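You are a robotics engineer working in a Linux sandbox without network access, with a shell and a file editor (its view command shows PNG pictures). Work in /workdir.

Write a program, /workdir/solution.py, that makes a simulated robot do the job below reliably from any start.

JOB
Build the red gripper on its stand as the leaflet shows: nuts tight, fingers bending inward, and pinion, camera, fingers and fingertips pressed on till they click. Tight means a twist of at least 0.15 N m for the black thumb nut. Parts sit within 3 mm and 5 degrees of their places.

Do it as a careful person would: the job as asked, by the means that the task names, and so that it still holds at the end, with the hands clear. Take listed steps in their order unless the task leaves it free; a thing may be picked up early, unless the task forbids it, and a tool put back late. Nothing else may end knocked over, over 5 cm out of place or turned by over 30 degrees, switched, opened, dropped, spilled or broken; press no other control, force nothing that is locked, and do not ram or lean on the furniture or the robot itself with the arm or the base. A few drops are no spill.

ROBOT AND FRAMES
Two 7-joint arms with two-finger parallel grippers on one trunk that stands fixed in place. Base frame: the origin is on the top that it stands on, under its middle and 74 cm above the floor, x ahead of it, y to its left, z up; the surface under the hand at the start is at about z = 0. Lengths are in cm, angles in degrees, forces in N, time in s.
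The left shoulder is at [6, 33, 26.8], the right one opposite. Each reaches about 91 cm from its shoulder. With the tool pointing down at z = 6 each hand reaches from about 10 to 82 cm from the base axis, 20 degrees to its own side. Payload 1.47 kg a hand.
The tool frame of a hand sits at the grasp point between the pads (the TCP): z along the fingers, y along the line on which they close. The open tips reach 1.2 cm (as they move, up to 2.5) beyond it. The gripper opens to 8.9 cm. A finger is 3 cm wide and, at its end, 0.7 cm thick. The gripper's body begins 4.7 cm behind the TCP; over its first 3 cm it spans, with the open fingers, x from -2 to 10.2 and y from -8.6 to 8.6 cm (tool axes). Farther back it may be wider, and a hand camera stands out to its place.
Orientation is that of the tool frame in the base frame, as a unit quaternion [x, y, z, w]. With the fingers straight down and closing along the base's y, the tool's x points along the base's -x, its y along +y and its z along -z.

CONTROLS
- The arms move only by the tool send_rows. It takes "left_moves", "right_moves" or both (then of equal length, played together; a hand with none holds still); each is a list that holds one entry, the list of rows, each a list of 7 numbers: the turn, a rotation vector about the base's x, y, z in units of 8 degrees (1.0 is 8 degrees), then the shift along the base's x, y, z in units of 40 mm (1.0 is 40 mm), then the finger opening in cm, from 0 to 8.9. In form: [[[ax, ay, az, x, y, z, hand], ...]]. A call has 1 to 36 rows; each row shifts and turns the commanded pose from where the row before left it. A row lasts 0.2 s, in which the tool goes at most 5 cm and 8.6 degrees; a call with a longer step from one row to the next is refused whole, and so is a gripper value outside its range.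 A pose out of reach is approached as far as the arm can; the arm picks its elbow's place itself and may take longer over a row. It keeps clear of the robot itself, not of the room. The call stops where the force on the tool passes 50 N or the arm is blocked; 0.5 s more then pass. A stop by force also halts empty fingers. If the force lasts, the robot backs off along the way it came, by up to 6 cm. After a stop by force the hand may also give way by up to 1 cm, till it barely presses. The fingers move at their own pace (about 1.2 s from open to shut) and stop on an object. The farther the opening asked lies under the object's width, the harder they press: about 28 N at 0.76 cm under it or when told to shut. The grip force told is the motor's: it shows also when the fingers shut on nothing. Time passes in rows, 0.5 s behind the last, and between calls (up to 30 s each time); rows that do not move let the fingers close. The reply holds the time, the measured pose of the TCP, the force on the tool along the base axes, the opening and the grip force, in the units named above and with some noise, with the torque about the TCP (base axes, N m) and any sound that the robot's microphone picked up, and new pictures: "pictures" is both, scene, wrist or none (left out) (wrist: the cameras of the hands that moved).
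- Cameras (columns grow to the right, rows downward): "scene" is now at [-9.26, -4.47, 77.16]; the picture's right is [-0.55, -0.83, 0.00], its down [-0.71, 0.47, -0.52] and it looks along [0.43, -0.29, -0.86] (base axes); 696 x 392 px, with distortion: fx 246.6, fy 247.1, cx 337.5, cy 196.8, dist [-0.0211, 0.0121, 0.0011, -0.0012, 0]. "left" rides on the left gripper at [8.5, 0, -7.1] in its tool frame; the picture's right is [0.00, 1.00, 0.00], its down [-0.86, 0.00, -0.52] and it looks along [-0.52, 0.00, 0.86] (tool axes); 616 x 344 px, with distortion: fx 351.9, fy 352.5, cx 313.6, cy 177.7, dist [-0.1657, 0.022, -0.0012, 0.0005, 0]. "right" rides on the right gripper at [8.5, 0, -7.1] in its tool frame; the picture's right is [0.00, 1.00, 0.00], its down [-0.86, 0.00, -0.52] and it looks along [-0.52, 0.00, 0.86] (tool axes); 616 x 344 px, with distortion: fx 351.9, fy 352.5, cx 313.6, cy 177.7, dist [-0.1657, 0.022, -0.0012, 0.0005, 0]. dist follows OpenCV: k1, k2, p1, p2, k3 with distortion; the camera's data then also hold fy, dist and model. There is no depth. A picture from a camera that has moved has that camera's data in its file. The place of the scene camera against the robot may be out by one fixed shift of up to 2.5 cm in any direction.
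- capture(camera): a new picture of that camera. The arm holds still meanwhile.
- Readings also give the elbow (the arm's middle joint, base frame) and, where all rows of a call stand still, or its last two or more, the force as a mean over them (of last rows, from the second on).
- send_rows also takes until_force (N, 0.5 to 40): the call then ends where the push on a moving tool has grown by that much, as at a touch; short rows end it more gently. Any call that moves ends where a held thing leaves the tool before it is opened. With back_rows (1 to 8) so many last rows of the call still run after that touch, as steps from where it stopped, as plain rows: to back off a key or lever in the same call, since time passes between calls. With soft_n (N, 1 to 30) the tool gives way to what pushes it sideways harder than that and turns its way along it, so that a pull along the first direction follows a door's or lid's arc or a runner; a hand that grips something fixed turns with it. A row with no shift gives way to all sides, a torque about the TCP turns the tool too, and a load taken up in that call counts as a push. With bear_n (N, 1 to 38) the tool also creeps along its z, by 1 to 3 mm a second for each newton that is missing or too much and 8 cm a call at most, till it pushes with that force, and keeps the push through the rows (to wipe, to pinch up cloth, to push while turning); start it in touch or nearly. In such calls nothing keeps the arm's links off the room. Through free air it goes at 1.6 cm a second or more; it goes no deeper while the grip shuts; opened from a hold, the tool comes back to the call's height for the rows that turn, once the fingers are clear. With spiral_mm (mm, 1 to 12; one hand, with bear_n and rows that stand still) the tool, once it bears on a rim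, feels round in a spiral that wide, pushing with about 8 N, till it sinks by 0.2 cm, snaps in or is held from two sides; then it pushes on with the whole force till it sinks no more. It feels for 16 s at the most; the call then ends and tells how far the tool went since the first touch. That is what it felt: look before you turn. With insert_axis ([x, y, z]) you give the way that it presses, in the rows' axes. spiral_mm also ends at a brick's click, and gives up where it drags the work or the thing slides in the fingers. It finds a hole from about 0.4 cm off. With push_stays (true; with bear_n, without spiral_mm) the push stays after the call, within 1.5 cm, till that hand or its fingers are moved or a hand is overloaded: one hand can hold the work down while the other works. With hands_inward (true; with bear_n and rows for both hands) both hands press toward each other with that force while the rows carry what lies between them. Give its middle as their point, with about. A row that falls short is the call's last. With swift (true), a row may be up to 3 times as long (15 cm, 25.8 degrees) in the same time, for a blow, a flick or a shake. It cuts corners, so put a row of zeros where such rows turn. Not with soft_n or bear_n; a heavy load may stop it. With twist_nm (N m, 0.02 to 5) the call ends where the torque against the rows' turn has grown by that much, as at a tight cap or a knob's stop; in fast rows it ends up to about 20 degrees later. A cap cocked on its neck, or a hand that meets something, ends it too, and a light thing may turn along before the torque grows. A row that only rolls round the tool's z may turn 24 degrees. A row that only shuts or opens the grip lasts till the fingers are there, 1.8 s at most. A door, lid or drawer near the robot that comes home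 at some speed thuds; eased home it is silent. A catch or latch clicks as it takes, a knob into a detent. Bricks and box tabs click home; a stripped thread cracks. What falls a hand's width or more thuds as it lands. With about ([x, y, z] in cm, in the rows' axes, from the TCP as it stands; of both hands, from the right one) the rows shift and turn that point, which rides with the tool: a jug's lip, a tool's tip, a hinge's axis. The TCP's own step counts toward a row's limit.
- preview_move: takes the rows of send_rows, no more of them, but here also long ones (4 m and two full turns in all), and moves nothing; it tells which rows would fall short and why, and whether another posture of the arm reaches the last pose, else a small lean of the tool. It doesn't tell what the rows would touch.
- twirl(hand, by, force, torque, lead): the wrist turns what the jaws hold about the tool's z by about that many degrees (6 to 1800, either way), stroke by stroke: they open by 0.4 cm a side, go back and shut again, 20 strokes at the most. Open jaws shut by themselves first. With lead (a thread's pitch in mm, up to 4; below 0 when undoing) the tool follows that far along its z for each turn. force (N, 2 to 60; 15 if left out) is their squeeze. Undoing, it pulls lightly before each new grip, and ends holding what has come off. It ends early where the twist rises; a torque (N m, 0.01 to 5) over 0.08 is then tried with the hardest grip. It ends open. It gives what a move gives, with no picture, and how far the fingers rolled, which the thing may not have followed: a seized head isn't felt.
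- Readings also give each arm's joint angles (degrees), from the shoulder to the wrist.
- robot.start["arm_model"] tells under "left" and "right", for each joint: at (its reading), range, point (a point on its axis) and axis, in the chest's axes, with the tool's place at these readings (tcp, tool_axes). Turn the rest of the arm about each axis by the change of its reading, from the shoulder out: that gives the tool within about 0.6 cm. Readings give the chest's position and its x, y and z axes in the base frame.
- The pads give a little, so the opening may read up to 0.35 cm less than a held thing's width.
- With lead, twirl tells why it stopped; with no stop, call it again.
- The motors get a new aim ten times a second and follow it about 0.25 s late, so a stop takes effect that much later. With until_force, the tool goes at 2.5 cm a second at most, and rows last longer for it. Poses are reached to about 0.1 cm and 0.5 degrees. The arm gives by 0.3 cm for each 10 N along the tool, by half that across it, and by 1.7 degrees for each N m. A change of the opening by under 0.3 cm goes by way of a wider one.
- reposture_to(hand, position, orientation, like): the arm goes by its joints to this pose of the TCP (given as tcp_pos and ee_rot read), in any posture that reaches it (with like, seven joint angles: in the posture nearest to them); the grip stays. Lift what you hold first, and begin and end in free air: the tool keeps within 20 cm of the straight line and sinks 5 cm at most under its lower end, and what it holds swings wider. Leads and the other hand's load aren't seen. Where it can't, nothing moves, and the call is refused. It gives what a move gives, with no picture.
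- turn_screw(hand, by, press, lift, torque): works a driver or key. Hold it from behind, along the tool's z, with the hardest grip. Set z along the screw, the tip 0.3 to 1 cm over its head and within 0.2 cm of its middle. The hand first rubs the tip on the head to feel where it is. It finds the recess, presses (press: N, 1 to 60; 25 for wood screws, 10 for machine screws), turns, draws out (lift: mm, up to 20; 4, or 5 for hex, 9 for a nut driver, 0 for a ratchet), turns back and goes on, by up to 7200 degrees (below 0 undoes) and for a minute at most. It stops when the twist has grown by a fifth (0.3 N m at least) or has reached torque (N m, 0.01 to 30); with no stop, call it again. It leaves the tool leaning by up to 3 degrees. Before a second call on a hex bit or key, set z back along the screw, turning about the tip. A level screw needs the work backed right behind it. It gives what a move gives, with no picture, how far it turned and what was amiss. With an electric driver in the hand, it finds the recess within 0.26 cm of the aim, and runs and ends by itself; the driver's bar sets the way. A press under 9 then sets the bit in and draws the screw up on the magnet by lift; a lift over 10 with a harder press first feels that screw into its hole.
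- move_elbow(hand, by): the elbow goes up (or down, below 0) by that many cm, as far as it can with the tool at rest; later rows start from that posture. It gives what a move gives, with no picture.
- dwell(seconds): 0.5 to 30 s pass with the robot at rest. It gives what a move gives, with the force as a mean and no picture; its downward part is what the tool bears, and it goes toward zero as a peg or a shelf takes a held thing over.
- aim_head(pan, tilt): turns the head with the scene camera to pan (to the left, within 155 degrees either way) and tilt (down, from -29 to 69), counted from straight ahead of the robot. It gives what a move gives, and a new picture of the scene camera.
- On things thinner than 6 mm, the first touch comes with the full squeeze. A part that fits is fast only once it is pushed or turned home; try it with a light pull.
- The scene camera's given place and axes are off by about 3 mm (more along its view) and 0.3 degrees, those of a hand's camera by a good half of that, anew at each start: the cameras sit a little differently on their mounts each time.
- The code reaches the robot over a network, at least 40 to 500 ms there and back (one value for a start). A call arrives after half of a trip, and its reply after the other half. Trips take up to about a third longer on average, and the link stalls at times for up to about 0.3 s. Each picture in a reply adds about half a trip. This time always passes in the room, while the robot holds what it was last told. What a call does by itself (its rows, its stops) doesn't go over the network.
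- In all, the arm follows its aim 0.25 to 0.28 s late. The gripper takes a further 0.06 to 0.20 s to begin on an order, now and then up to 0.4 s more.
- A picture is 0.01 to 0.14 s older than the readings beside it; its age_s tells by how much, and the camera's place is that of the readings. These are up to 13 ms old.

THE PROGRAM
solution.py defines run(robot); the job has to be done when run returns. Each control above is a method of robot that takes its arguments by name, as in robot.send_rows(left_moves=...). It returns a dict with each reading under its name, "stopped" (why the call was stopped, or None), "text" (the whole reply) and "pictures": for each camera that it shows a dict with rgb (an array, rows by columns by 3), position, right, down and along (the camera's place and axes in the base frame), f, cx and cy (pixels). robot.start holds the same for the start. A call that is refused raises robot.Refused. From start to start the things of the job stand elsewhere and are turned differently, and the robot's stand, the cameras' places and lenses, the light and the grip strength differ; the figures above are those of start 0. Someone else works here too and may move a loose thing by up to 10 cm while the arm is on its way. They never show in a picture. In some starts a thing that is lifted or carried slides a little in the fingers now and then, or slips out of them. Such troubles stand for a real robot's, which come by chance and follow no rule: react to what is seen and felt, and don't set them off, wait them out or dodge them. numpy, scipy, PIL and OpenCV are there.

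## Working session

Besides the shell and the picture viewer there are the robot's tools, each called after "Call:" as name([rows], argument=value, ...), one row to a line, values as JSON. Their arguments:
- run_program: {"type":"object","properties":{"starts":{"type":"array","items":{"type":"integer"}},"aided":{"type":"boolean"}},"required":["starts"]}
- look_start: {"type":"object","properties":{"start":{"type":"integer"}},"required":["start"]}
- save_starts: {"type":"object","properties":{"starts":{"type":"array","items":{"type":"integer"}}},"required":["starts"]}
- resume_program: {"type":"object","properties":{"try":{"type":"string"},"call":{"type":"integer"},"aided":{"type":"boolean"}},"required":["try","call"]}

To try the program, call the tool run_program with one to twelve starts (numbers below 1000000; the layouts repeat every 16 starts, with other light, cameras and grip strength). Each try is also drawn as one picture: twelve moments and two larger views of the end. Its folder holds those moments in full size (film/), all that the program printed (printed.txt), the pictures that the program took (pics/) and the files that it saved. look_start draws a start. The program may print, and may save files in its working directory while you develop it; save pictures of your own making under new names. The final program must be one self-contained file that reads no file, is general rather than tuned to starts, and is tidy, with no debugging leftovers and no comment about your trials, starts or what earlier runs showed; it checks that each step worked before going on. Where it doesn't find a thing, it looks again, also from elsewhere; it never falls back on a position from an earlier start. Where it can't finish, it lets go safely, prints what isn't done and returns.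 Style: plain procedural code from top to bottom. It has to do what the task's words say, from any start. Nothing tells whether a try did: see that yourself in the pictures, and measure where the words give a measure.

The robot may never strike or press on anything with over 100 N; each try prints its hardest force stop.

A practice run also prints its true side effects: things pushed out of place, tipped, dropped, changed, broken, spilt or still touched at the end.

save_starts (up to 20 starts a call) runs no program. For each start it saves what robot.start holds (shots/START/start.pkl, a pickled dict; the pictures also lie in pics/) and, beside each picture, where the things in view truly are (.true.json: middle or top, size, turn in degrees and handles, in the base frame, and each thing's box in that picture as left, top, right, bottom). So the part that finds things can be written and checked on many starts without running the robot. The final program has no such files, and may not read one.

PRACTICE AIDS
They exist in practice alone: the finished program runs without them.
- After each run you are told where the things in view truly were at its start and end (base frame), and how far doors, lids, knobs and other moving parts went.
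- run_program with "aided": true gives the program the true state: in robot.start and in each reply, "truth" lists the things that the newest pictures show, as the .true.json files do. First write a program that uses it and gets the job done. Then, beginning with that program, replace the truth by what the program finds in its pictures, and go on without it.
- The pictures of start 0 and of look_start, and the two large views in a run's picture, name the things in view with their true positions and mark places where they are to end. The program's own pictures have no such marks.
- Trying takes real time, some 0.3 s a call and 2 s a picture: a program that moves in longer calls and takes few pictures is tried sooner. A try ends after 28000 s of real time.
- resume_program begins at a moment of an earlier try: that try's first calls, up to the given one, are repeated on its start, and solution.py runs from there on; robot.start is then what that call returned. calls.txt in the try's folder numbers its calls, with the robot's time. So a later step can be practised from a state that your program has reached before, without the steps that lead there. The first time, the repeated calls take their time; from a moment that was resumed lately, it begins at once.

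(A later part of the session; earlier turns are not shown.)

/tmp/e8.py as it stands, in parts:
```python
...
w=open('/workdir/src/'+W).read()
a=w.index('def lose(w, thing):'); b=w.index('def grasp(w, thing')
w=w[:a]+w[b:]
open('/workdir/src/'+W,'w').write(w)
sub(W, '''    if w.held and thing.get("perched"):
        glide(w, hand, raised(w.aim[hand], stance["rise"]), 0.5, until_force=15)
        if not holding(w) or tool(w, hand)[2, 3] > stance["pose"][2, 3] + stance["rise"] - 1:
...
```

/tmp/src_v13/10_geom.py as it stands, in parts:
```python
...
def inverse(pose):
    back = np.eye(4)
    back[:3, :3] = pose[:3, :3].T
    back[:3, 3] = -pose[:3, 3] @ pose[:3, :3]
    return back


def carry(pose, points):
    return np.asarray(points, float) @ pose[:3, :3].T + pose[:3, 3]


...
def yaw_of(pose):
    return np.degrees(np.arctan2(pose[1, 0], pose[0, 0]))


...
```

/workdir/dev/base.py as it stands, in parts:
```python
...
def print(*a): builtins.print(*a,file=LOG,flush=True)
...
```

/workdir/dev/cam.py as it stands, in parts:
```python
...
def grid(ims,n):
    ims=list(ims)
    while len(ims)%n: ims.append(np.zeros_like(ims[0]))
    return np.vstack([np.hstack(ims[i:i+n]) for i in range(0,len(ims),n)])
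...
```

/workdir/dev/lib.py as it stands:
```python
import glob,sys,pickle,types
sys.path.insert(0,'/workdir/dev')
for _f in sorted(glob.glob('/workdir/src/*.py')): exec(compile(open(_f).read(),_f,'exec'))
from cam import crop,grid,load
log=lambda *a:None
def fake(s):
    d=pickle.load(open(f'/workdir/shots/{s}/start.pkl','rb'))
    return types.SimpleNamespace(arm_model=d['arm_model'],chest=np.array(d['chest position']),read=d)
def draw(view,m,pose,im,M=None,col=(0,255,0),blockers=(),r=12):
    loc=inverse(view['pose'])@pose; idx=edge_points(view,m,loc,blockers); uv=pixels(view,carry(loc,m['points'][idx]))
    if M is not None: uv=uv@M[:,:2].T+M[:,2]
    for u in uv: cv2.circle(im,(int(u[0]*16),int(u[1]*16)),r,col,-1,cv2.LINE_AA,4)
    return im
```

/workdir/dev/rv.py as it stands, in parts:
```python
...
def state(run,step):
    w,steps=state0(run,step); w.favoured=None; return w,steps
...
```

```bash
cd /workdir && cat dev/devtail.py dev/rv.py dev/t83.py dev/t84.py dev/ed.py dev/build.py; cat dev/t72.py; ls runs | tail -14; ls runs/038_start242 | head -60
```

```text
import pickle, time, base64, zlib, traceback
np.set_printoptions(precision=3, suppress=True, linewidth=220)
_LOG = open('log.txt', 'w'); _W = [None]; _N = [0]; _ROLE = ['']; _T0 = [0]
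def _fmt(a):
    if isinstance(a, (float, np.floating)): return f'{a:.3f}'
    if isinstance(a, (list, tuple)): return '(' + ' '.join(map(_fmt, a)) + ')'
    if isinstance(a, np.ndarray) and a.shape == (7,): return str(a.round().astype(int))
    return str(a).replace('\n', ' | ')
def log(*a): print(f"{_W[0].read['time']:.0f} #{_N[0]}", *map(_fmt, a), file=_LOG, flush=True)
def extra(r): return [l for l in r['text'].split('\n') if not l.startswith(('time','left_','right_','chest','head pan'))], {a: b for a, b in r.items() if not a.startswith(('time','left_','right_','chest','head pan','text','pictures'))}
_order = order; _VIEWS = [open('views.pkl', 'wb')]; _look = look; _CALLS = open('texts.txt', 'w')
def order(w, name, **k):
    _W[0] = w; _N[0] += 1
    try: r = _order(w, name, **k)
    except w.robot.Refused as e:
        log('REFUSED', name, str(e)[:200]); _N[0] -= 1; raise
    if name != 'capture':
        print(_N[0], name, {a: b for a, b in k.items() if 'moves' not in a and a not in ('position', 'orientation', 'like')}, r['text'].replace('\n', ' | '), file=_CALLS, flush=True)
    if r.get('stopped') and 'until_force' not in k: log('STOP', name, r['stopped'])
    return r
def look(w, hand):
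    v = _look(w, hand)
    pickle.dump(dict(n=_N[0], view={a: (cv2.imencode('.png', b)[1] if a == 'rgb' else b) for a, b in v.items() if a != 'tone'}, held=w.held, role=_ROLE[0],
                     things=[(t['kind'], t['pose'], t.get('built')) for t in w.things]), _VIEWS[0]); _VIEWS[0].flush()
    if _VIEWS[0].tell() > 30e6: _VIEWS[0] = open(f'views{_N[0]}.pkl', 'wb')
    return v
def checkpoint(w, steps, number):
    robot = w.robot; del w.robot; read = w.read; w.read = {a: b for a, b in read.items() if a != 'pictures'}; over = w.overviews; w.overviews = []; w.before = []
    open(f'cp{number}_{_N[0]}.pkl', 'wb').write(zlib.compress(pickle.dumps((w, steps, _N[0], robot.start['pictures'] if False else None))))
    w.robot, w.read, w.overviews = robot, read, over
    log('=== STEP', number, steps[number]['kind'], 'cpu', time.process_time())
    _STEP[0] = number; _T0[0] = w.read['time']
    if number >= STOP_AT: raise SystemExit
_run = run
def run(robot):
    try:
        if RESUME:
            w, steps, _N[0], _ = pickle.loads(zlib.decompress(base64.b64decode(RESUME))); w.robot = robot; w.read.update(robot.start); _W[0] = w
            for s in steps: s['costs'] = {}
            for a, b in dict(favoured=None, refuted=[], looked=[], dropped=set(), missing=[], before=[]).items(): w.__dict__.setdefault(a, b)
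            build(w, steps); stand_back(w, steps); report(steps)
        else: _run(robot)
    except SystemExit: pass
    except Exception: log(traceback.format_exc()); print(traceback.format_exc()[-600:])
    log('END')
_STEP = [0]; _stand_views, _check_stand = stand_views, check_stand
def stand_views(w, hand):
    _ROLE[0] = 'before'
    try: return _stand_views(w, hand)
    finally: _ROLE[0] = ''
def check_stand(w, kind):
    _ROLE[0] = 'after'; robot = w.robot; del w.robot; keep = w.read, w.overviews, w.before
    w.read = {a: b for a, b in keep[0].items() if a != 'pictures'}; w.overviews = []; w.before = [{a: b for a, b in v.items() if a in ('told', 'hand')} for v in keep[2]]
    open(f'world_{_N[0]}_{kind}.pkl', 'wb').write(zlib.compress(pickle.dumps(w))); w.robot = robot; w.read, w.overviews, w.before = keep
    try: return _check_stand(w, kind)
    finally: _ROLE[0] = ''
# practice only: let go of parts on purpose, to exercise the recovery
DROP = 0; _PLAN = [None]; _DICE = [None]; _FIRST = [0]
def _drop(w, where):
    hand = w.held['hand']; g = w.grip[hand]; _PLAN[0] = None
    log('FORCED', where, w.held['kind'], tool(w, hand)[:3, 3])
    set_grip(w, hand, w.held['opening'] + 0.8); set_grip(w, hand, g)
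_mount, _withdraw, _follow_leg, _bring, _line_up, _screw_on = mount, withdraw, follow_leg, bring, line_up, screw_on
def mount(w, step):
    if _DICE[0] is None:
        _DICE[0] = np.random.default_rng(int(abs(w.stand['pose'][:2, 3].sum()) * 1e6)); _FIRST[0] = _DICE[0].choice(FIRSTS)
    _PLAN[0] = _DICE[0].choice(['lift', 'carry', 'stand', 'aside', 'low'], p=MIX) if _DICE[0].random() < DROP and _STEP[0] >= _FIRST[0] else None
    return _mount(w, step)
def withdraw(w, stance):
    _withdraw(w, stance)
    if w.held and _PLAN[0] == 'lift': _drop(w, 'lift')
def follow_leg(w, hand, start, end, pose, limit):
    if w.held and _PLAN[0] == 'carry':
        middle = start + (end - start) * _DICE[0].uniform(0.2, 0.9)
        _PLAN[0] = None
        if _follow_leg(w, hand, start, middle, None, limit): _drop(w, 'carry'); start = middle
    return _follow_leg(w, hand, start, end, pose, limit)
def bring(w, step):
    stance = _bring(w, step)
    if stance and w.held and _PLAN[0] == 'aside':
        hand = w.held['hand']; glide(w, hand, nudge((*_DICE[0].uniform(-2.5, 2.5, 2), 1), (0, 0, _DICE[0].uniform(-0, 0))) @ w.aim[hand])
    if stance and w.held and _PLAN[0] in ('stand', 'aside'): _drop(w, _PLAN[0])
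    return stance
def line_up(w, step):
    seat = _line_up(w, step)
    if seat is not None and w.held and _PLAN[0] == 'low': _drop(w, 'low')
    return seat
def screw_on(w, hand): return True if DROP else _screw_on(w, hand)
_look2 = look
def look(w, hand):
    v = _look2(w, hand)
    if w.read.get('truth') and w.dropped: print(_N[0], 'TRUTH', w.read['truth'], file=_CALLS, flush=True)
    if DROP and w.read['time'] - _T0[0] > 450 and _T0[0]: log('TOO LONG'); raise SystemExit
    return v
_mount2 = mount
def mount(w, step):
    if FLIP and step['kind'] == 'pinion' and fetch(w, step):
        w.dropped.add('pinion'); w.held['in_hand'] = turned_over('pinion', w.held['in_hand']); set_down(w, step); log('FLIPPED')
    return _mount2(w, step)
exec(open('/workdir/dev/lib.py').read())
import zlib,time
np.set_printoptions(precision=3,suppress=True,linewidth=200)
def views(run):
    out={}
    for name in glob.glob(f'/workdir/runs/{run}/views*.pkl'):
        f=open(name,'rb')
        while True:
            try: d=pickle.load(f)
            except Exception: break
            out[d['n']]=d
    return out
def vw(d):
    v=dict(d['view']); v['rgb']=cv2.imdecode(v['rgb'],1); v['tone']=cv2.GaussianBlur(np.sqrt(v['rgb'].astype(np.float32)+10),(0,0),0.6); return v
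def state(run,step):
    w,steps=state0(run,step); w.favoured=None; return w,steps
def state0(run,step):
    w,steps,n,_=pickle.loads(zlib.decompress(open(glob.glob(f'/workdir/runs/{run}/cp{step}_*.pkl')[0],'rb').read())); return w,steps
def zoom(v,P,half,size=300,gamma=.75):
    uv=project(v,np.array(P,float)); k=size/2/(half*v['focal'][0]/norm(v['pose'][:3,3]-P)); M=np.array([[-k,0,size/2+k*uv[0]],[0,-k,size/2+k*uv[1]]])
    return np.uint8(255*(cv2.warpAffine(v['rgb'][:,:,::-1],M,(size,size),flags=cv2.INTER_CUBIC)/255.)**gamma),M
def show(run,ns,cols=2,over=True):
    V=views(run); ims=[]
    for n in ns:
        d=V[n]; v=vw(d); im=v['rgb'][:,:,::-1].copy()
        if over:
            for k,p,b in d['things']:
                if not b: draw(v,SHAPES[k],p,im,r=6)
        im=im[::-1,::-1].copy(); cv2.putText(im,f'{run} #{n}',(3,14),0,.5,(0,0,255),1); ims.append(im)
    return ims
if __name__=='__main__' and sys.argv[0].endswith('rv.py'):
    ims=[]
    for a in sys.argv[1:]:
        r,ns=a.split(':'); ims+=show(r,map(int,ns.split(',')))
    cv2.imwrite('/workdir/v/a.png',grid(ims,2))
exec(open('/workdir/dev/rv.py').read().split("if __name__")[0])
RIMS=dict(STAND); m=np.abs(STAND['points'][:,2]-HOUSING_TOP)<0.01; m&=(np.abs(STAND['points'][:,0])<4.4)&(np.abs(STAND['points'][:,1])<2)
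RIMS['weights']=STAND['weights']*np.where(m,1,1e-4)
for run in sorted(glob.glob('/workdir/runs/03[168]_*')):
    run=run.split('/')[-1]
    f=open(f'/workdir/runs/{run}/views.pkl','rb'); ds=[]
    while len(ds)<3:
        d=pickle.load(f)
        if d['role']=='before': ds.append(d)
    vs=[vw(d) for d in ds]; pose=[p for k,p,b in ds[0]['things'] if k=='stand'][0]; out=[]
    for turn in (0,180):
        P=pose@frame(yaw=turn)
        place=lambda n,k: inverse(vs[k]["told"]@nudge(n[:3],n[3:6]))@P@frame(n[6],n[7],0,n[8])
        n,s=fit([(v,STAND,[]) for v in vs],place,np.zeros(9),[.1]*6+[.5]*3,(12,8,5,3,2,1.5,1.5))
        s2=fit([(v,RIMS,[]) for v in vs],place,n,[1e-4]*9,(1.5,))[1]
        out+=[s,s2]
    print(run,round(yaw_of(pose)),np.round(out,2),'diff',round(out[0]-out[2],3),round(out[1]-out[3],2),flush=True)
# support of the check after each step, by kind
import glob,re,collections,numpy as np
S=collections.defaultdict(list)
for r in sorted(glob.glob('/workdir/runs/03[168]_*')+glob.glob('/workdir/runs/02[23]_*')):
    L=open(r+'/log.txt').read().split('\n')
    for i,l in enumerate(L):
        if 'fastened' in l and 'built' in L[i-1]:
            m=re.search(r'built (\w+) \[(.*)\] ([\d.]+)',L[i-1]); S[m[1]].append((float(m[3]),r[-12:],m[2]))
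for k,v in S.items():
    v.sort(); print(k,len(v),'median',v[len(v)//2][0],[(a,b) for a,b,c in v[:7]])
def sub(path, old, new, count=1):
    path='/workdir/src/'+path; s=open(path).read()
    assert s.count(old)>=1, (path, old)
    assert count!=1 or s.count(old)==1, (path, old, s.count(old))
    open(path,'w').write(s.replace(old,new))
W='65_work.py'
# build.py dev [stop_at] [checkpoint file] | final
import sys,glob,re,base64,os
src=''.join(open(f).read().strip('\n')+'\n\n\n' for f in sorted(glob.glob('/workdir/src/*.py'))).rstrip('\n')+'\n'
if sys.argv[1]=='final':
    src=''.join(l for l in src.splitlines(True) if not re.match(r'\s*(log|checkpoint)\(',l))
else:
    src+=open('/workdir/dev/devtail.py').read()+f"FLIP={os.environ.get('FLIP',0)}\nDROP={os.environ.get('DROP',0)}\nFIRSTS={os.environ.get('FIRSTS','[0]')}\nMIX={os.environ.get('MIX','[0,0,.45,.35,.2]')}\nSTOP_AT={sys.argv[2] if len(sys.argv)>2 else 99}\nRESUME={base64.b64encode(open(sys.argv[3],'rb').read()) if len(sys.argv)>3 else None}\n"
compile(src,'solution.py','exec'); open('/workdir/solution.py','w').write(src)
# offline planner simulation from a checkpoint: t72.py cpfile[:from[:to]] ...
exec(open('/workdir/dev/lib.py').read())
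import zlib,time,os
np.set_printoptions(precision=1,suppress=True,linewidth=200)
N=[0]; WID=[None]; OUT=[]; V=os.environ.get('V')
def _fmt(a):
    if isinstance(a,(float,np.floating)): return f'{a:.2f}'
    if isinstance(a,(list,tuple)): return '('+' '.join(map(_fmt,a))+')'
    return str(a.round().astype(int)) if isinstance(a,np.ndarray) and a.shape==(7,) else str(a)
def log(*a):
    if V: print(*map(_fmt,a))
    if a[0] in ('push','set down','no pick','  no way'): OUT.append(a[0].strip()+':'+str(a[1])+(str(np.round(norm(a[4]),1)) if a[0]=='push' else ''))
def put(w,h,pose,a):
    w.read.update({h+'_tcp_pos':pose[:3,3].copy(),h+'_ee_rot':Rotation.from_matrix(pose[:3,:3]).as_quat(),h+'_joint angles':np.array(a),'stopped':None,h+'_grasp_force':0,h+'_wrist_force':0}); w.aim[h]=pose; N[0]+=1
def jump(w,h,pose,a): put(w,h,pose,a); return True
def kept_out(w,h,p):
    P=placed_balls(p[None],hand_balls(opening_of(w,h)))[0]; P=P[(P[:,3]<1.9)&(P[:,2]<26)]
    return len(P) and min((np.hypot(norm(P[:,:2]-s-[1.8,0]),np.maximum(0,5-P[:,2]))-P[:,3]).min() for s in SHOULDERS.values())<6.85
def play(w,h,poses,**k):
    a=joints(w,h); last=w.aim[h]
    for p in poses:
        if 'until_force' in k and kept_out(w,h,p): OUT.append('BODY'); break
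        a=postures(w,h,p,seed=a)[0][0]; last=p
    put(w,h,last,a); w.read[h+'_gripper_width']=max(w.grip[h],w.held['width'] if w.held and w.held['hand']==h else 0, WID[0] if WID[0] and w.grip[h]<WID[0] else 0); return w.read
_grasp=grasp
def grasp(w,thing,stance,home):
    WID[0]=stance['width']
    try: return _grasp(w,thing,stance,home)
    finally: WID[0]=None
def look(w,h): return dict(tool=tool(w,h))
def notice(w,v):
    seen=[t for t in loose_things(w) if norm((t['pose']-v['tool'])[:2,3])<20]
    for t in seen: t['sharpness']=15
    return seen
def load_moved(w,v,s): return False
def fix_load(w,v): pass
def stand_views(w,h): return []
def look_for(w,kind): OUT.append('LOOKFOR-'+kind); return False
def insert(w,step): return True
def fasten(w,step,stance):
    w.held=None; step.update(pose=goal_of(step),built=True); add_thing(w,step); return True
def load_cp(f):
    w,steps,_,_=pickle.loads(zlib.decompress(open(f,'rb').read())); w.offsets={h:[np.zeros(3)] for h in OTHER}; w.calibrated=set(OTHER); w.aim={h:tool(w,h) for h in OTHER}
    for a,b in dict(refuted=[],looked=[],dropped=set(),missing=[],before=[]).items(): w.__dict__.setdefault(a,b)
    fresh=leaflet_steps(w.stand)
    for s,t in zip(steps,fresh):
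        s['costs']={}
        for k in ('slides','moves','removals'): s.setdefault(k,0)
    return w,steps
def simulate(w,steps,first=0,last=19):
    out=''
    for n,step in enumerate(steps):
        if step.get('built') or n>last: continue
        w.shunned=[]; OUT.clear(); n0=N[0]
        if n<first:
            L=candidates(w,step['kind'])
            if L: forget(w,L[0])
            step.update(pose=goal_of(step),built=True); add_thing(w,step); continue
        if V: print('== step',n,step['kind'])
        ok=mount(w,step)
        if OUT or not ok: out+=f"\n   {n} {step['kind']} {'' if ok else 'FAILED '}{N[0]-n0} calls: "+' '.join(OUT)
        if not ok: w.held=None; step.update(pose=goal_of(step),built=True); add_thing(w,step)
    return out
if __name__=='__main__':
  for arg in sys.argv[1:]:
    f,*r=arg.split(':'); f=f if f.endswith('.pkl') else glob.glob(f'/workdir/runs/{f}/cp0_*.pkl')[0]
    w,steps=load_cp(f); t0=time.time(); N[0]=0
    out=simulate(w,steps,*map(int,r)); print(f.split('/')[-2],f'{N[0]} calls {time.time()-t0:.0f}s',out,flush=True)
037_start111
037_start112
038_start232
038_start233
038_start234
038_start235
038_start236
038_start237
038_start238
038_start239
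038_start240
038_start241
038_start242
038_start243
calls.txt
cp0_48.pkl
cp10_345.pkl
cp11_368.pkl
cp12_409.pkl
cp13_436.pkl
cp14_461.pkl
cp1_73.pkl
cp2_95.pkl
cp3_120.pkl
cp4_149.pkl
cp5_184.pkl
cp6_231.pkl
cp7_255.pkl
cp8_281.pkl
cp9_313.pkl
film
film.png
log.txt
pics
printed.txt
solution.py
texts.txt
views.pkl
views348.pkl
world_383_nut.pkl
world_473_nut.pkl
world_492_nut.pkl
```

```bash
cd /workdir && head -30 runs/038_start242/log.txt | cut -c1-260; sed -n 1,22p runs/038_start242/texts.txt | cut -c1-330; cat > /tmp/a.py <<'E'
exec(open('/workdir/dev/rv.py').read().split("if __name__")[0])
for run in sorted(glob.glob('/workdir/runs/03[168]_*')):
    run=run.split('/')[-1]
    try: w,steps=state(run,0)
    except Exception as e: print(run,e); continue
    L=[carry(inverse(w.bench),(o['low']+o['high'])/2) for o in w.fixed[-3:]]
    print(run,int(run.split('start')[1])%16,round(yaw_of(w.bench),1),w.bounds.ravel().round(1),round(w.stripe,1),len(w.fixed), [l[:2].round(1) for l in L if abs(l[0])<150 and l[2]<30])
E
python3 /tmp/a.py; grep -c STOP runs/03[168]_*/log.txt | grep -v ':0'
```

```text
27 #15 STOP reposture_to stopped (left hand): the force on the tool passed its limit at 50 N (the readings are from after the stop); the commanded pose is now the measured one
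40 #23 STOP reposture_to stopped (left hand): the force on the tool passed its limit at 50 N (the readings are from after the stop); the commanded pose is now the measured one
40 #24 STOP reposture_to stopped (left hand): the force on the tool passed its limit at 50 N (the readings are from after the stop); the commanded pose is now the measured one
42 #25 STOP reposture_to stopped (left hand): the force on the tool passed its limit at 50 N (the readings are from after the stop); the commanded pose is now the measured one
43 #26 STOP reposture_to stopped (left hand): the force on the tool passed its limit at 50 N (the readings are from after the stop); the commanded pose is now the measured one
44 #27 STOP reposture_to stopped (left hand): the force on the tool passed its limit at 67 N (the readings are from after the stop); the commanded pose is now the measured one
46 #28 STOP reposture_to stopped (left hand): the force on the tool passed its limit at 50 N (the readings are from after the stop); the commanded pose is now the measured one
77 #48 === STEP 0 driver cpu 62.861
77 #48 fetch driver left [53.76  37.522] 0.000 1.290 (0 0 0 0 0) [ -5  19   0 126   0  35  21] True 5.949 3.636
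120 #56 calibrate left 3 [-0.09  -0.13  -0.282  0.053 -0.033 -0.001  0.173  0.002  0.043] 0.722 [29.192 12.228  0.   ]
126 #60   seen (([53.716 37.567] 1.370 0.745))
132 #61   down False [0.018 0.039 0.009]
133 #62   grip 1.190 28.000 (0.700 0.200 -0.200)
133 #63   load driver [-0.005  0.013 -0.    -0.    -0.     0.052] 0.608
135 #64 bring [29.185  8.461 16.556] [ 47  -7   0 155   0  32  47] 2.185 0.581
139 #67   stand [29.213 12.087 -0.005] [-0.032  0.019 -0.005  0.004  0.     0.022] 0.710
139 #67   load driver [ 0.012 -0.    -0.    -0.    -0.     0.   ] 0.682
140 #69   stand [29.172 12.058  0.021] [ 0.029 -0.041  0.021  0.002  0.001 -0.147] 0.655
140 #69   load driver [ 0.01 -0.   -0.   -0.   -0.    0.  ] 0.470
144 #70   sink 4 [ 0.015 -0.041  0.029] (0.400 -0.800 0.200) (0.020 0.020 0.010) True 
148 #73   stand [29.225 12.056  0.001] [ 0.002  0.053  0.001  0.004 -0.001  0.06 ] 0.722
148 #73   built driver [ 0.01   0.014  0.    -0.088] 0.588
148 #73   fastened True True
148 #73 === STEP 1 servo cpu 65.803
148 #73 fetch servo left [40.832  7.199] 0.000 0.939 (0 0 0 0 0) [ 37  12   0 137   0  31  60] True 4.286 3.848
164 #83   seen (([40.82   7.024] 1.084 0.680))
170 #84   down False [-0.011 -0.021 -0.046]
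171 #85   grip 2.220 27.600 (0.400 -0.200 0.300)
171 #86   load servo [-0.017  0.007  0.    -0.     0.     0.12 ] 0.537
173 #87 bring [29.22  13.042 16.504] [ 41 -13   0 162   0  32 130] 2.334 0.557
1 aim_head {'pan': 60, 'tilt': 62} time: 1.7 | left_tcp_pos: [30.91, 24.05, 37.68] | left_ee_rot: [0.0, 1.0, 0.0, 0.0] | left_wrist_force: [0.3, 0.7, 0.4] | left_torque: [-0.01, 0.01, -0.02] | left_gripper_width: 8.89 | left_grasp_force: 0.1 | left_joint angles: [64.0, -47.0, -24.9, 125.7, -18.1, 98.0, -136.2] | left_elbow: [0.0
2 aim_head {'pan': -60, 'tilt': 62} time: 4.2 | left_tcp_pos: [30.91, 24.05, 37.67] | left_ee_rot: [0.0, 1.0, 0.0, 0.0] | left_wrist_force: [0.3, 0.6, -0.6] | left_torque: [-0.04, 0.02, -0.02] | left_gripper_width: 8.89 | left_grasp_force: 0.1 | left_joint angles: [64.0, -47.0, -24.9, 125.7, -18.1, 98.0, -136.2] | left_elbow: [0
3 aim_head {'pan': 0, 'tilt': 62} time: 6.0 | left_tcp_pos: [30.91, 24.05, 37.67] | left_ee_rot: [0.0, 1.0, 0.0, 0.0] | left_wrist_force: [0.3, -0.8, -0.2] | left_torque: [-0.01, 0.0, -0.04] | left_gripper_width: 8.89 | left_grasp_force: 0.3 | left_joint angles: [64.0, -47.0, -24.9, 125.7, -18.1, 98.0, -136.2] | left_elbow: [0.0
4 reposture_to {'hand': 'right'} time: 10.7 | left_tcp_pos: [30.91, 24.05, 37.67] | left_ee_rot: [0.0, 1.0, 0.0, 0.0] | left_wrist_force: [-0.4, 1.2, -0.5] | left_torque: [0.0, 0.01, -0.01] | left_gripper_width: 8.89 | left_grasp_force: 0.0 | left_joint angles: [64.0, -47.0, -24.9, 125.8, -18.1, 98.0, -136.2] | left_elbow: [0.08
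5 reposture_to {'hand': 'right'} time: 13.0 | left_tcp_pos: [30.92, 24.03, 37.67] | left_ee_rot: [0.0, 1.0, 0.0, 0.0] | left_wrist_force: [-0.5, 0.2, -0.5] | left_torque: [-0.01, 0.0, 0.02] | left_gripper_width: 8.89 | left_grasp_force: 0.0 | left_joint angles: [64.0, -47.0, -24.9, 125.7, -18.1, 98.0, -136.2] | left_elbow: [0.08
6 reposture_to {'hand': 'left'} time: 14.7 | left_tcp_pos: [37.2, 14.99, 32.96] | left_ee_rot: [-0.566, 0.81, -0.088, -0.129] | left_wrist_force: [0.1, 0.7, 0.1] | left_torque: [0.05, 0.01, 0.01] | left_gripper_width: 8.89 | left_grasp_force: 0.1 | left_joint angles: [18.7, -24.0, -0.2, 125.1, 18.2, 80.0, -94.9] | left_elbow: [-
8 reposture_to {'hand': 'left'} time: 17.6 | left_tcp_pos: [54.6, 61.04, 32.94] | left_ee_rot: [0.954, 0.256, 0.152, -0.042] | left_wrist_force: [1.4, 0.2, -0.4] | left_torque: [0.03, -0.01, -0.04] | left_gripper_width: 8.89 | left_grasp_force: 0.1 | left_joint angles: [-21.7, 1.7, -8.4, 104.2, 0.2, 55.9, -0.1] | left_elbow: [11
10 reposture_to {'hand': 'left'} time: 20.4 | left_tcp_pos: [15.44, 67.72, 32.89] | left_ee_rot: [0.986, -0.043, 0.158, 0.007] | left_wrist_force: [0.3, -0.1, 0.4] | left_torque: [0.0, 0.01, 0.01] | left_gripper_width: 8.89 | left_grasp_force: 0.1 | left_joint angles: [-82.6, -24.3, -3.1, 125.7, 17.3, 79.2, -93.8] | left_elbow: 
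12 reposture_to {'hand': 'left'} time: 22.5 | left_tcp_pos: [6.23, 78.86, 32.99] | left_ee_rot: [0.984, 0.084, 0.155, -0.014] | left_wrist_force: [0.0, 0.0, -0.1] | left_torque: [0.0, 0.01, 0.0] | left_gripper_width: 8.89 | left_grasp_force: 0.1 | left_joint angles: [-98.9, -5.5, 0.3, 108.1, 18.4, 77.5, -92.8] | left_elbow: [5.9
14 reposture_to {'hand': 'left'} time: 25.3 | left_tcp_pos: [44.97, 73.44, 33.23] | left_ee_rot: [0.993, 0.048, 0.11, -0.006] | left_wrist_force: [0.4, -0.7, 0.6] | left_torque: [0.02, -0.01, -0.01] | left_gripper_width: 8.89 | left_grasp_force: 0.0 | left_joint angles: [-48.7, 8.5, -0.9, 92.4, 9.5, 70.1, -46.5] | left_elbow: [1
15 reposture_to {'hand': 'left'} time: 26.9 | left_tcp_pos: [66.83, 49.04, 33.08] | left_ee_rot: [0.991, 0.023, 0.135, -0.01] | left_wrist_force: [-3.5, 0.1, 0.3] | left_torque: [-0.01, -0.38, 0.01] | left_gripper_width: 8.89 | left_grasp_force: 0.0 | left_joint angles: [-15.4, 17.8, -0.4, 82.1, 3.2, 64.8, -14.1] | left_elbow: [
16 reposture_to {'hand': 'left'} time: 28.9 | left_tcp_pos: [62.1, 33.13, 32.87] | left_ee_rot: [0.988, 0.001, 0.157, -0.002] | left_wrist_force: [0.7, 0.2, -0.4] | left_torque: [0.0, -0.04, -0.01] | left_gripper_width: 8.89 | left_grasp_force: 0.0 | left_joint angles: [-5.1, 1.9, 5.1, 104.0, -0.4, 56.1, 0.3] | left_elbow: [12.2
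18 reposture_to {'hand': 'left'} time: 32.5 | left_tcp_pos: [15.42, -1.85, 32.93] | left_ee_rot: [-0.214, 0.964, -0.034, -0.154] | left_wrist_force: [-0.2, 0.0, -0.6] | left_torque: [-0.01, 0.0, 0.03] | left_gripper_width: 8.89 | left_grasp_force: 0.1 | left_joint angles: [62.2, -23.9, 0.8, 125.2, 18.8, 80.0, -95.5] | left_elbow
20 reposture_to {'hand': 'left'} time: 34.8 | left_tcp_pos: [57.19, 28.2, 34.67] | left_ee_rot: [0.913, -0.394, 0.098, 0.042] | left_wrist_force: [1.2, -0.5, -0.5] | left_torque: [-0.01, 0.02, -0.01] | left_gripper_width: 8.89 | left_grasp_force: 0.2 | left_joint angles: [5.7, -0.4, -4.0, 100.6, 9.1, 71.4, -47.3] | left_elbow: [
21 reposture_to {'hand': 'left'} time: 37.6 | left_tcp_pos: [39.24, 90.05, 32.97] | left_ee_rot: [0.856, 0.493, 0.136, -0.079] | left_wrist_force: [-0.5, 1.1, 0.2] | left_torque: [0.01, -0.02, 0.01] | left_gripper_width: 8.89 | left_grasp_force: 0.0 | left_joint angles: [-60.4, 22.5, 0.9, 76.6, -0.5, 62.8, 0.4] | left_elbow: [13
23 reposture_to {'hand': 'left'} time: 39.5 | left_tcp_pos: [67.59, 56.76, 33.1] | left_ee_rot: [0.968, 0.19, 0.159, -0.026] | left_wrist_force: [-1.0, 0.1, 0.4] | left_torque: [-0.06, -0.01, -0.04] | left_gripper_width: 8.89 | left_grasp_force: 0.0 | left_joint angles: [-21.7, 22.2, 0.7, 77.0, 0.0, 62.3, 1.0] | left_elbow: [20.
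24 reposture_to {'hand': 'left'} time: 40.5 | left_tcp_pos: [68.01, 55.04, 32.92] | left_ee_rot: [0.966, 0.19, 0.175, -0.017] | left_wrist_force: [-0.6, -1.2, -1.3] | left_torque: [0.05, -0.01, 0.03] | left_gripper_width: 8.89 | left_grasp_force: 0.0 | left_joint angles: [-20.9, 20.1, 1.2, 81.1, 0.8, 58.5, 2.1] | left_elbow: [20
25 reposture_to {'hand': 'left'} time: 41.8 | left_tcp_pos: [68.32, 54.27, 32.96] | left_ee_rot: [0.97, 0.146, 0.192, 0.004] | left_wrist_force: [-0.8, -1.0, -0.5] | left_torque: [0.06, -0.12, 0.04] | left_gripper_width: 8.89 | left_grasp_force: 0.0 | left_joint angles: [-22.2, 19.1, 2.4, 83.2, 4.7, 56.1, -4.8] | left_elbow: [19
26 reposture_to {'hand': 'left'} time: 43.0 | left_tcp_pos: [68.15, 51.87, 33.16] | left_ee_rot: [0.978, 0.081, 0.191, 0.013] | left_wrist_force: [-1.5, -2.0, 0.1] | left_torque: [0.19, -0.22, -0.02] | left_gripper_width: 8.89 | left_grasp_force: 0.1 | left_joint angles: [-21.1, 17.6, 2.6, 84.8, 6.9, 56.7, -12.0] | left_elbow: [
27 reposture_to {'hand': 'left'} time: 44.3 | left_tcp_pos: [68.83, 48.87, 31.69] | left_ee_rot: [0.959, 0.193, 0.201, 0.048] | left_wrist_force: [0.5, -5.6, -7.4] | left_torque: [0.47, -0.2, 0.18] | left_gripper_width: 8.89 | left_grasp_force: 0.1 | left_joint angles: [-18.2, 15.9, 2.1, 90.2, 8.6, 51.3, 2.4] | left_elbow: [18.5
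28 reposture_to {'hand': 'left'} time: 45.6 | left_tcp_pos: [68.73, 45.27, 33.19] | left_ee_rot: [0.957, 0.219, 0.188, 0.041] | left_wrist_force: [0.4, 0.3, -0.2] | left_torque: [-0.03, -0.04, 0.01] | left_gripper_width: 8.89 | left_grasp_force: 0.1 | left_joint angles: [-14.0, 14.9, 1.8, 88.6, 5.0, 54.9, 11.4] | left_elbow: [18
29 reposture_to {'hand': 'left'} time: 48.8 | left_tcp_pos: [45.91, 9.99, 32.95] | left_ee_rot: [0.896, 0.417, 0.141, -0.066] | left_wrist_force: [-0.1, 0.1, 0.5] | left_torque: [0.0, 0.0, 0.03] | left_gripper_width: 8.89 | left_grasp_force: 0.1 | left_joint angles: [35.1, -4.9, 3.5, 107.5, -18.1, 77.7, 92.5] | left_elbow: [8.08
031_start208 0 -90.0 [-126.1   -3.4  108.    76.1] 19.2 16 [array([-26.8,  58.8]), array([41.7, 59.8])]
031_start209 1 -90.0 [-139.9   -4.4   48.3   76.3] 19.0 16 [array([-16.2,  59.6]), array([-87.2,  58.8])]
031_start210 2 -90.0 [-140.1   -6.1   48.3   75.1] 19.0 17 [array([-6.5, 59.6]), array([-87.3,  58.7]), array([-119.1,   71.1])]
031_start211 3 -90.5 [-139.6   -6.2   87.7   74.4] 18.9 16 [array([31.2, 60.8]), array([-48. ,  58.2])]
031_start212 4 -90.0 [-139.9  -10.1   44.3   70.3] 13.8 16 [array([-18.4,  54.2]), array([-92.8,  53.4])]
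031_start213 5 -134.5 [-187.5  -24.2   26.1   55.9] -0.1 17 [array([-33.7,  41.1]), array([-108.4,   40.3]), array([-142.9,   48.9])]
031_start214 6 -89.5 [-139.9   -3.9  140.1   85. ] 19.7 17 [array([-46.2,  59.6]), array([24.2, 58.2]), array([109.2,   8. ])]
031_start215 7 -135.0 [-188.3  -26.2   27.8   54. ] -1.1 17 [array([-107.5,   38.8]), array([-33.8,  40.5]), array([-140.9,   46.5])]
031_start216 8 -134.5 [-187.9  -25.1   28.8   56. ] -0.4 17 [array([-34. ,  41.9]), array([-107.2,   41.4]), array([-140.4,   47.6])]
031_start217 9 -90.0 [-137.    -4.    97.1   76.6] 19.1 17 [array([44.3, 57.5]), array([-36.7,  59. ]), array([-132.4,   66.2])]
031_start218 10 -135.5 [-158.4  -25.5   28.4   54.5] -1.4 17 [array([-38.5,  40.9]), array([-108.2,   37.9]), array([-141.5,   46.2])]
031_start219 11 -89.5 [-140.1  -11.4   44.3   69.2] 14.5 16 [array([-92.1,  54.5]), array([-13. ,  56.7])]
036_start220 12 -90.0 [-140.1   -5.4   49.4   75.3] 18.9 16 [array([-10.6,  59.8]), array([-87.3,  58.7])]
036_start221 13 -90.0 [-138.1   -6.1   89.8   74.1] 19.3 16 [array([26.6, 61. ]), array([-47.1,  58.6])]
036_start222 14 -90.0 [-140.2  -15.4   51.2   65.3] 9.2 16 [array([-4.8, 50.5]), array([-82.5,  48.8])]
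036_start223 15 -135.0 [-172.1  -24.4   26.7   55.8] -0.8 17 [array([-27.1,  40.8]), array([-108.2,   38.6]), array([-141.9,   48.2])]
036_start224 0 -89.5 [-125.1   -3.9  107.9   76.3] 19.5 17 [array([42.7, 59.4]), array([-26.2,  59.2]), array([-118.5,   65. ])]
036_start225 1 -90.0 [-139.8   -5.4   49.3   74.4] 19.2 16 [array([-16.2,  59.8]), array([-87.4,  58.3])]
036_start226 2 -90.0 [-140.    -4.4   47.3   76.4] 19.5 17 [array([-6.4, 59.5]), array([-87.5,  58.8]), array([-118. ,   72.7])]
036_start227 3 -90.0 [-140.    -4.2   89.    77. ] 19.2 16 [array([-46.5,  58.8]), array([31.4, 60.6])]
036_start228 4 -90.0 [-140.2   -9.4   43.3   71.2] 13.9 16 [array([-18.1,  54.5]), array([-92.2,  53.7])]
036_start229 5 -135.0 [-154.6  -24.4   29.    56.1] -1.0 17 [array([-33.9,  40.6]), array([-108.1,   39. ]), array([-140.9,   47.8])]
036_start230 6 -90.0 [-139.5   -5.2   86.3   75.3] 19.2 16 [array([24., 58.]), array([-47.2,  58.7])]
036_start231 7 -134.5 [-173.6  -23.7   26.9   56.8] -0.4 17 [array([-33.9,  40.8]), array([-106.9,   41.3]), array([-139.9,   48.9])]
038_start232 8 -135.5 [-171.   -25.2   28.2   55. ] -1.4 17 [array([-34.8,  41.3]), array([-107.9,   38.6]), array([-140.4,   47.4])]
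038_start233 9 -90.5 [-134.9   -4.1   99.3   76.3] 19.1 16 [array([-37.8,  58.4]), array([42.7, 57.9])]
038_start234 10 -135.0 [-176.9  -23.    28.3   56.8] -0.9 17 [array([-111.6,   40.7]), array([-38.3,  41.3]), array([-144.4,   51.1])]
038_start235 11 -90.0 [-140.2  -10.4   42.3   70.4] 14.3 16 [array([-13.6,  56.4]), array([-92.7,  53.5])]
038_start236 12 -90.0 [-139.9   -5.4   49.1   76.2] 18.9 16 [array([-10.3,  60.2]), array([-87.7,  58.8])]
038_start237 13 -90.0 [-140.1   -5.4   87.4   75.3] 19.2 16 [array([26.6, 60.9]), array([-47.2,  58.6])]
038_start238 14 -90.0 [-139.9  -14.4   53.3   65.3] 9.5 16 [array([-3.7, 50.2]), array([-81.8,  48.6])]
038_start239 15 -135.0 [-177.6  -25.8   28.3   54.3] -0.7 17 [array([-27. ,  40.7]), array([-108.3,   38.6]), array([-141.9,   46.9])]
038_start240 0 -90.5 [-124.5   -6.7  109.1   74.6] 18.9 17 [array([-27.5,  58.8]), array([41.6, 60.2]), array([-119.8,   63. ])]
038_start241 1 -89.5 [-139.9   -3.5   46.8   76.6] 19.6 16 [array([-15.6,  59.9]), array([-86.7,  59.8])]
038_start242 2 -90.0 [-140.3   -5.4  139.7  112. ] 19.2 17 [array([-6.9, 59.1]), array([-87.2,  58.6]), array([38.9, 84.4])]
038_start243 3 -90.0 [-140.2   -4.4   86.7   75.3] 19.2 17 [array([31.5, 60.6]), array([-46.4,  59. ]), array([-139.9,   65.3])]
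runs/031_start208/log.txt:6
runs/031_start209/log.txt:6
runs/031_start210/log.txt:8
runs/031_start211/log.txt:14
runs/031_start212/log.txt:4
runs/031_start213/log.txt:8
runs/031_start214/log.txt:14
runs/031_start215/log.txt:8
runs/031_start216/log.txt:5
runs/031_start217/log.txt:9
runs/031_start219/log.txt:10
runs/036_start220/log.txt:7
runs/036_start221/log.txt:10
runs/036_start222/log.txt:8
runs/036_start223/log.txt:9
runs/036_start224/log.txt:13
runs/036_start225/log.txt:7
runs/036_start226/log.txt:13
runs/036_start227/log.txt:16
runs/036_start228/log.txt:9
runs/036_start229/log.txt:12
runs/036_start230/log.txt:9
runs/036_start231/log.txt:10
runs/038_start233/log.txt:3
runs/038_start234/log.txt:15
runs/038_start235/log.txt:11
runs/038_start236/log.txt:6
runs/038_start237/log.txt:12
runs/038_start238/log.txt:12
runs/038_start239/log.txt:8
runs/038_start240/log.txt:10
runs/038_start241/log.txt:26
runs/038_start242/log.txt:15
runs/038_start243/log.txt:11
```

```bash
cd /workdir && ls runs/038_start242/pics | head -12; cat dev/lib.py; cat > /tmp/a.py <<'E'
exec(open('/workdir/dev/rv.py').read().split("if __name__")[0])
ims=[]
for r in ('038_start242','031_start214','036_start226'):
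    fs=sorted(glob.glob(f'/workdir/runs/{r}/pics/*scene.png'))[:4]; print(fs)
    ims+=[cv2.resize(cv2.imread(f),None,fx=.66,fy=.66,interpolation=cv2.INTER_AREA) for f in fs[-3:]]
cv2.imwrite('/workdir/v/a.png',grid(ims,3))
E
python3 /tmp/a.py
```

```text
000_left.json
000_left.png
000_right.json
000_right.png
000_scene.json
000_scene.png
001_scene.json
001_scene.png
002_scene.json
002_scene.png
003_scene.json
003_scene.png
import glob,sys,pickle,types
sys.path.insert(0,'/workdir/dev')
for _f in sorted(glob.glob('/workdir/src/*.py')): exec(compile(open(_f).read(),_f,'exec'))
from cam import crop,grid,load
log=lambda *a:None
def fake(s):
    d=pickle.load(open(f'/workdir/shots/{s}/start.pkl','rb'))
    return types.SimpleNamespace(arm_model=d['arm_model'],chest=np.array(d['chest position']),read=d)
def draw(view,m,pose,im,M=None,col=(0,255,0),blockers=(),r=12):
    loc=inverse(view['pose'])@pose; idx=edge_points(view,m,loc,blockers); uv=pixels(view,carry(loc,m['points'][idx]))
    if M is not None: uv=uv@M[:,:2].T+M[:,2]
    for u in uv: cv2.circle(im,(int(u[0]*16),int(u[1]*16)),r,col,-1,cv2.LINE_AA,4)
    return im
['/workdir/runs/038_start242/pics/000_scene.png', '/workdir/runs/038_start242/pics/001_scene.png', '/workdir/runs/038_start242/pics/002_scene.png', '/workdir/runs/038_start242/pics/003_scene.png']
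['/workdir/runs/031_start214/pics/000_scene.png', '/workdir/runs/031_start214/pics/001_scene.png', '/workdir/runs/031_start214/pics/002_scene.png', '/workdir/runs/031_start214/pics/003_scene.png']
['/workdir/runs/036_start226/pics/000_scene.png', '/workdir/runs/036_start226/pics/001_scene.png', '/workdir/runs/036_start226/pics/002_scene.png', '/workdir/runs/036_start226/pics/003_scene.png']
```

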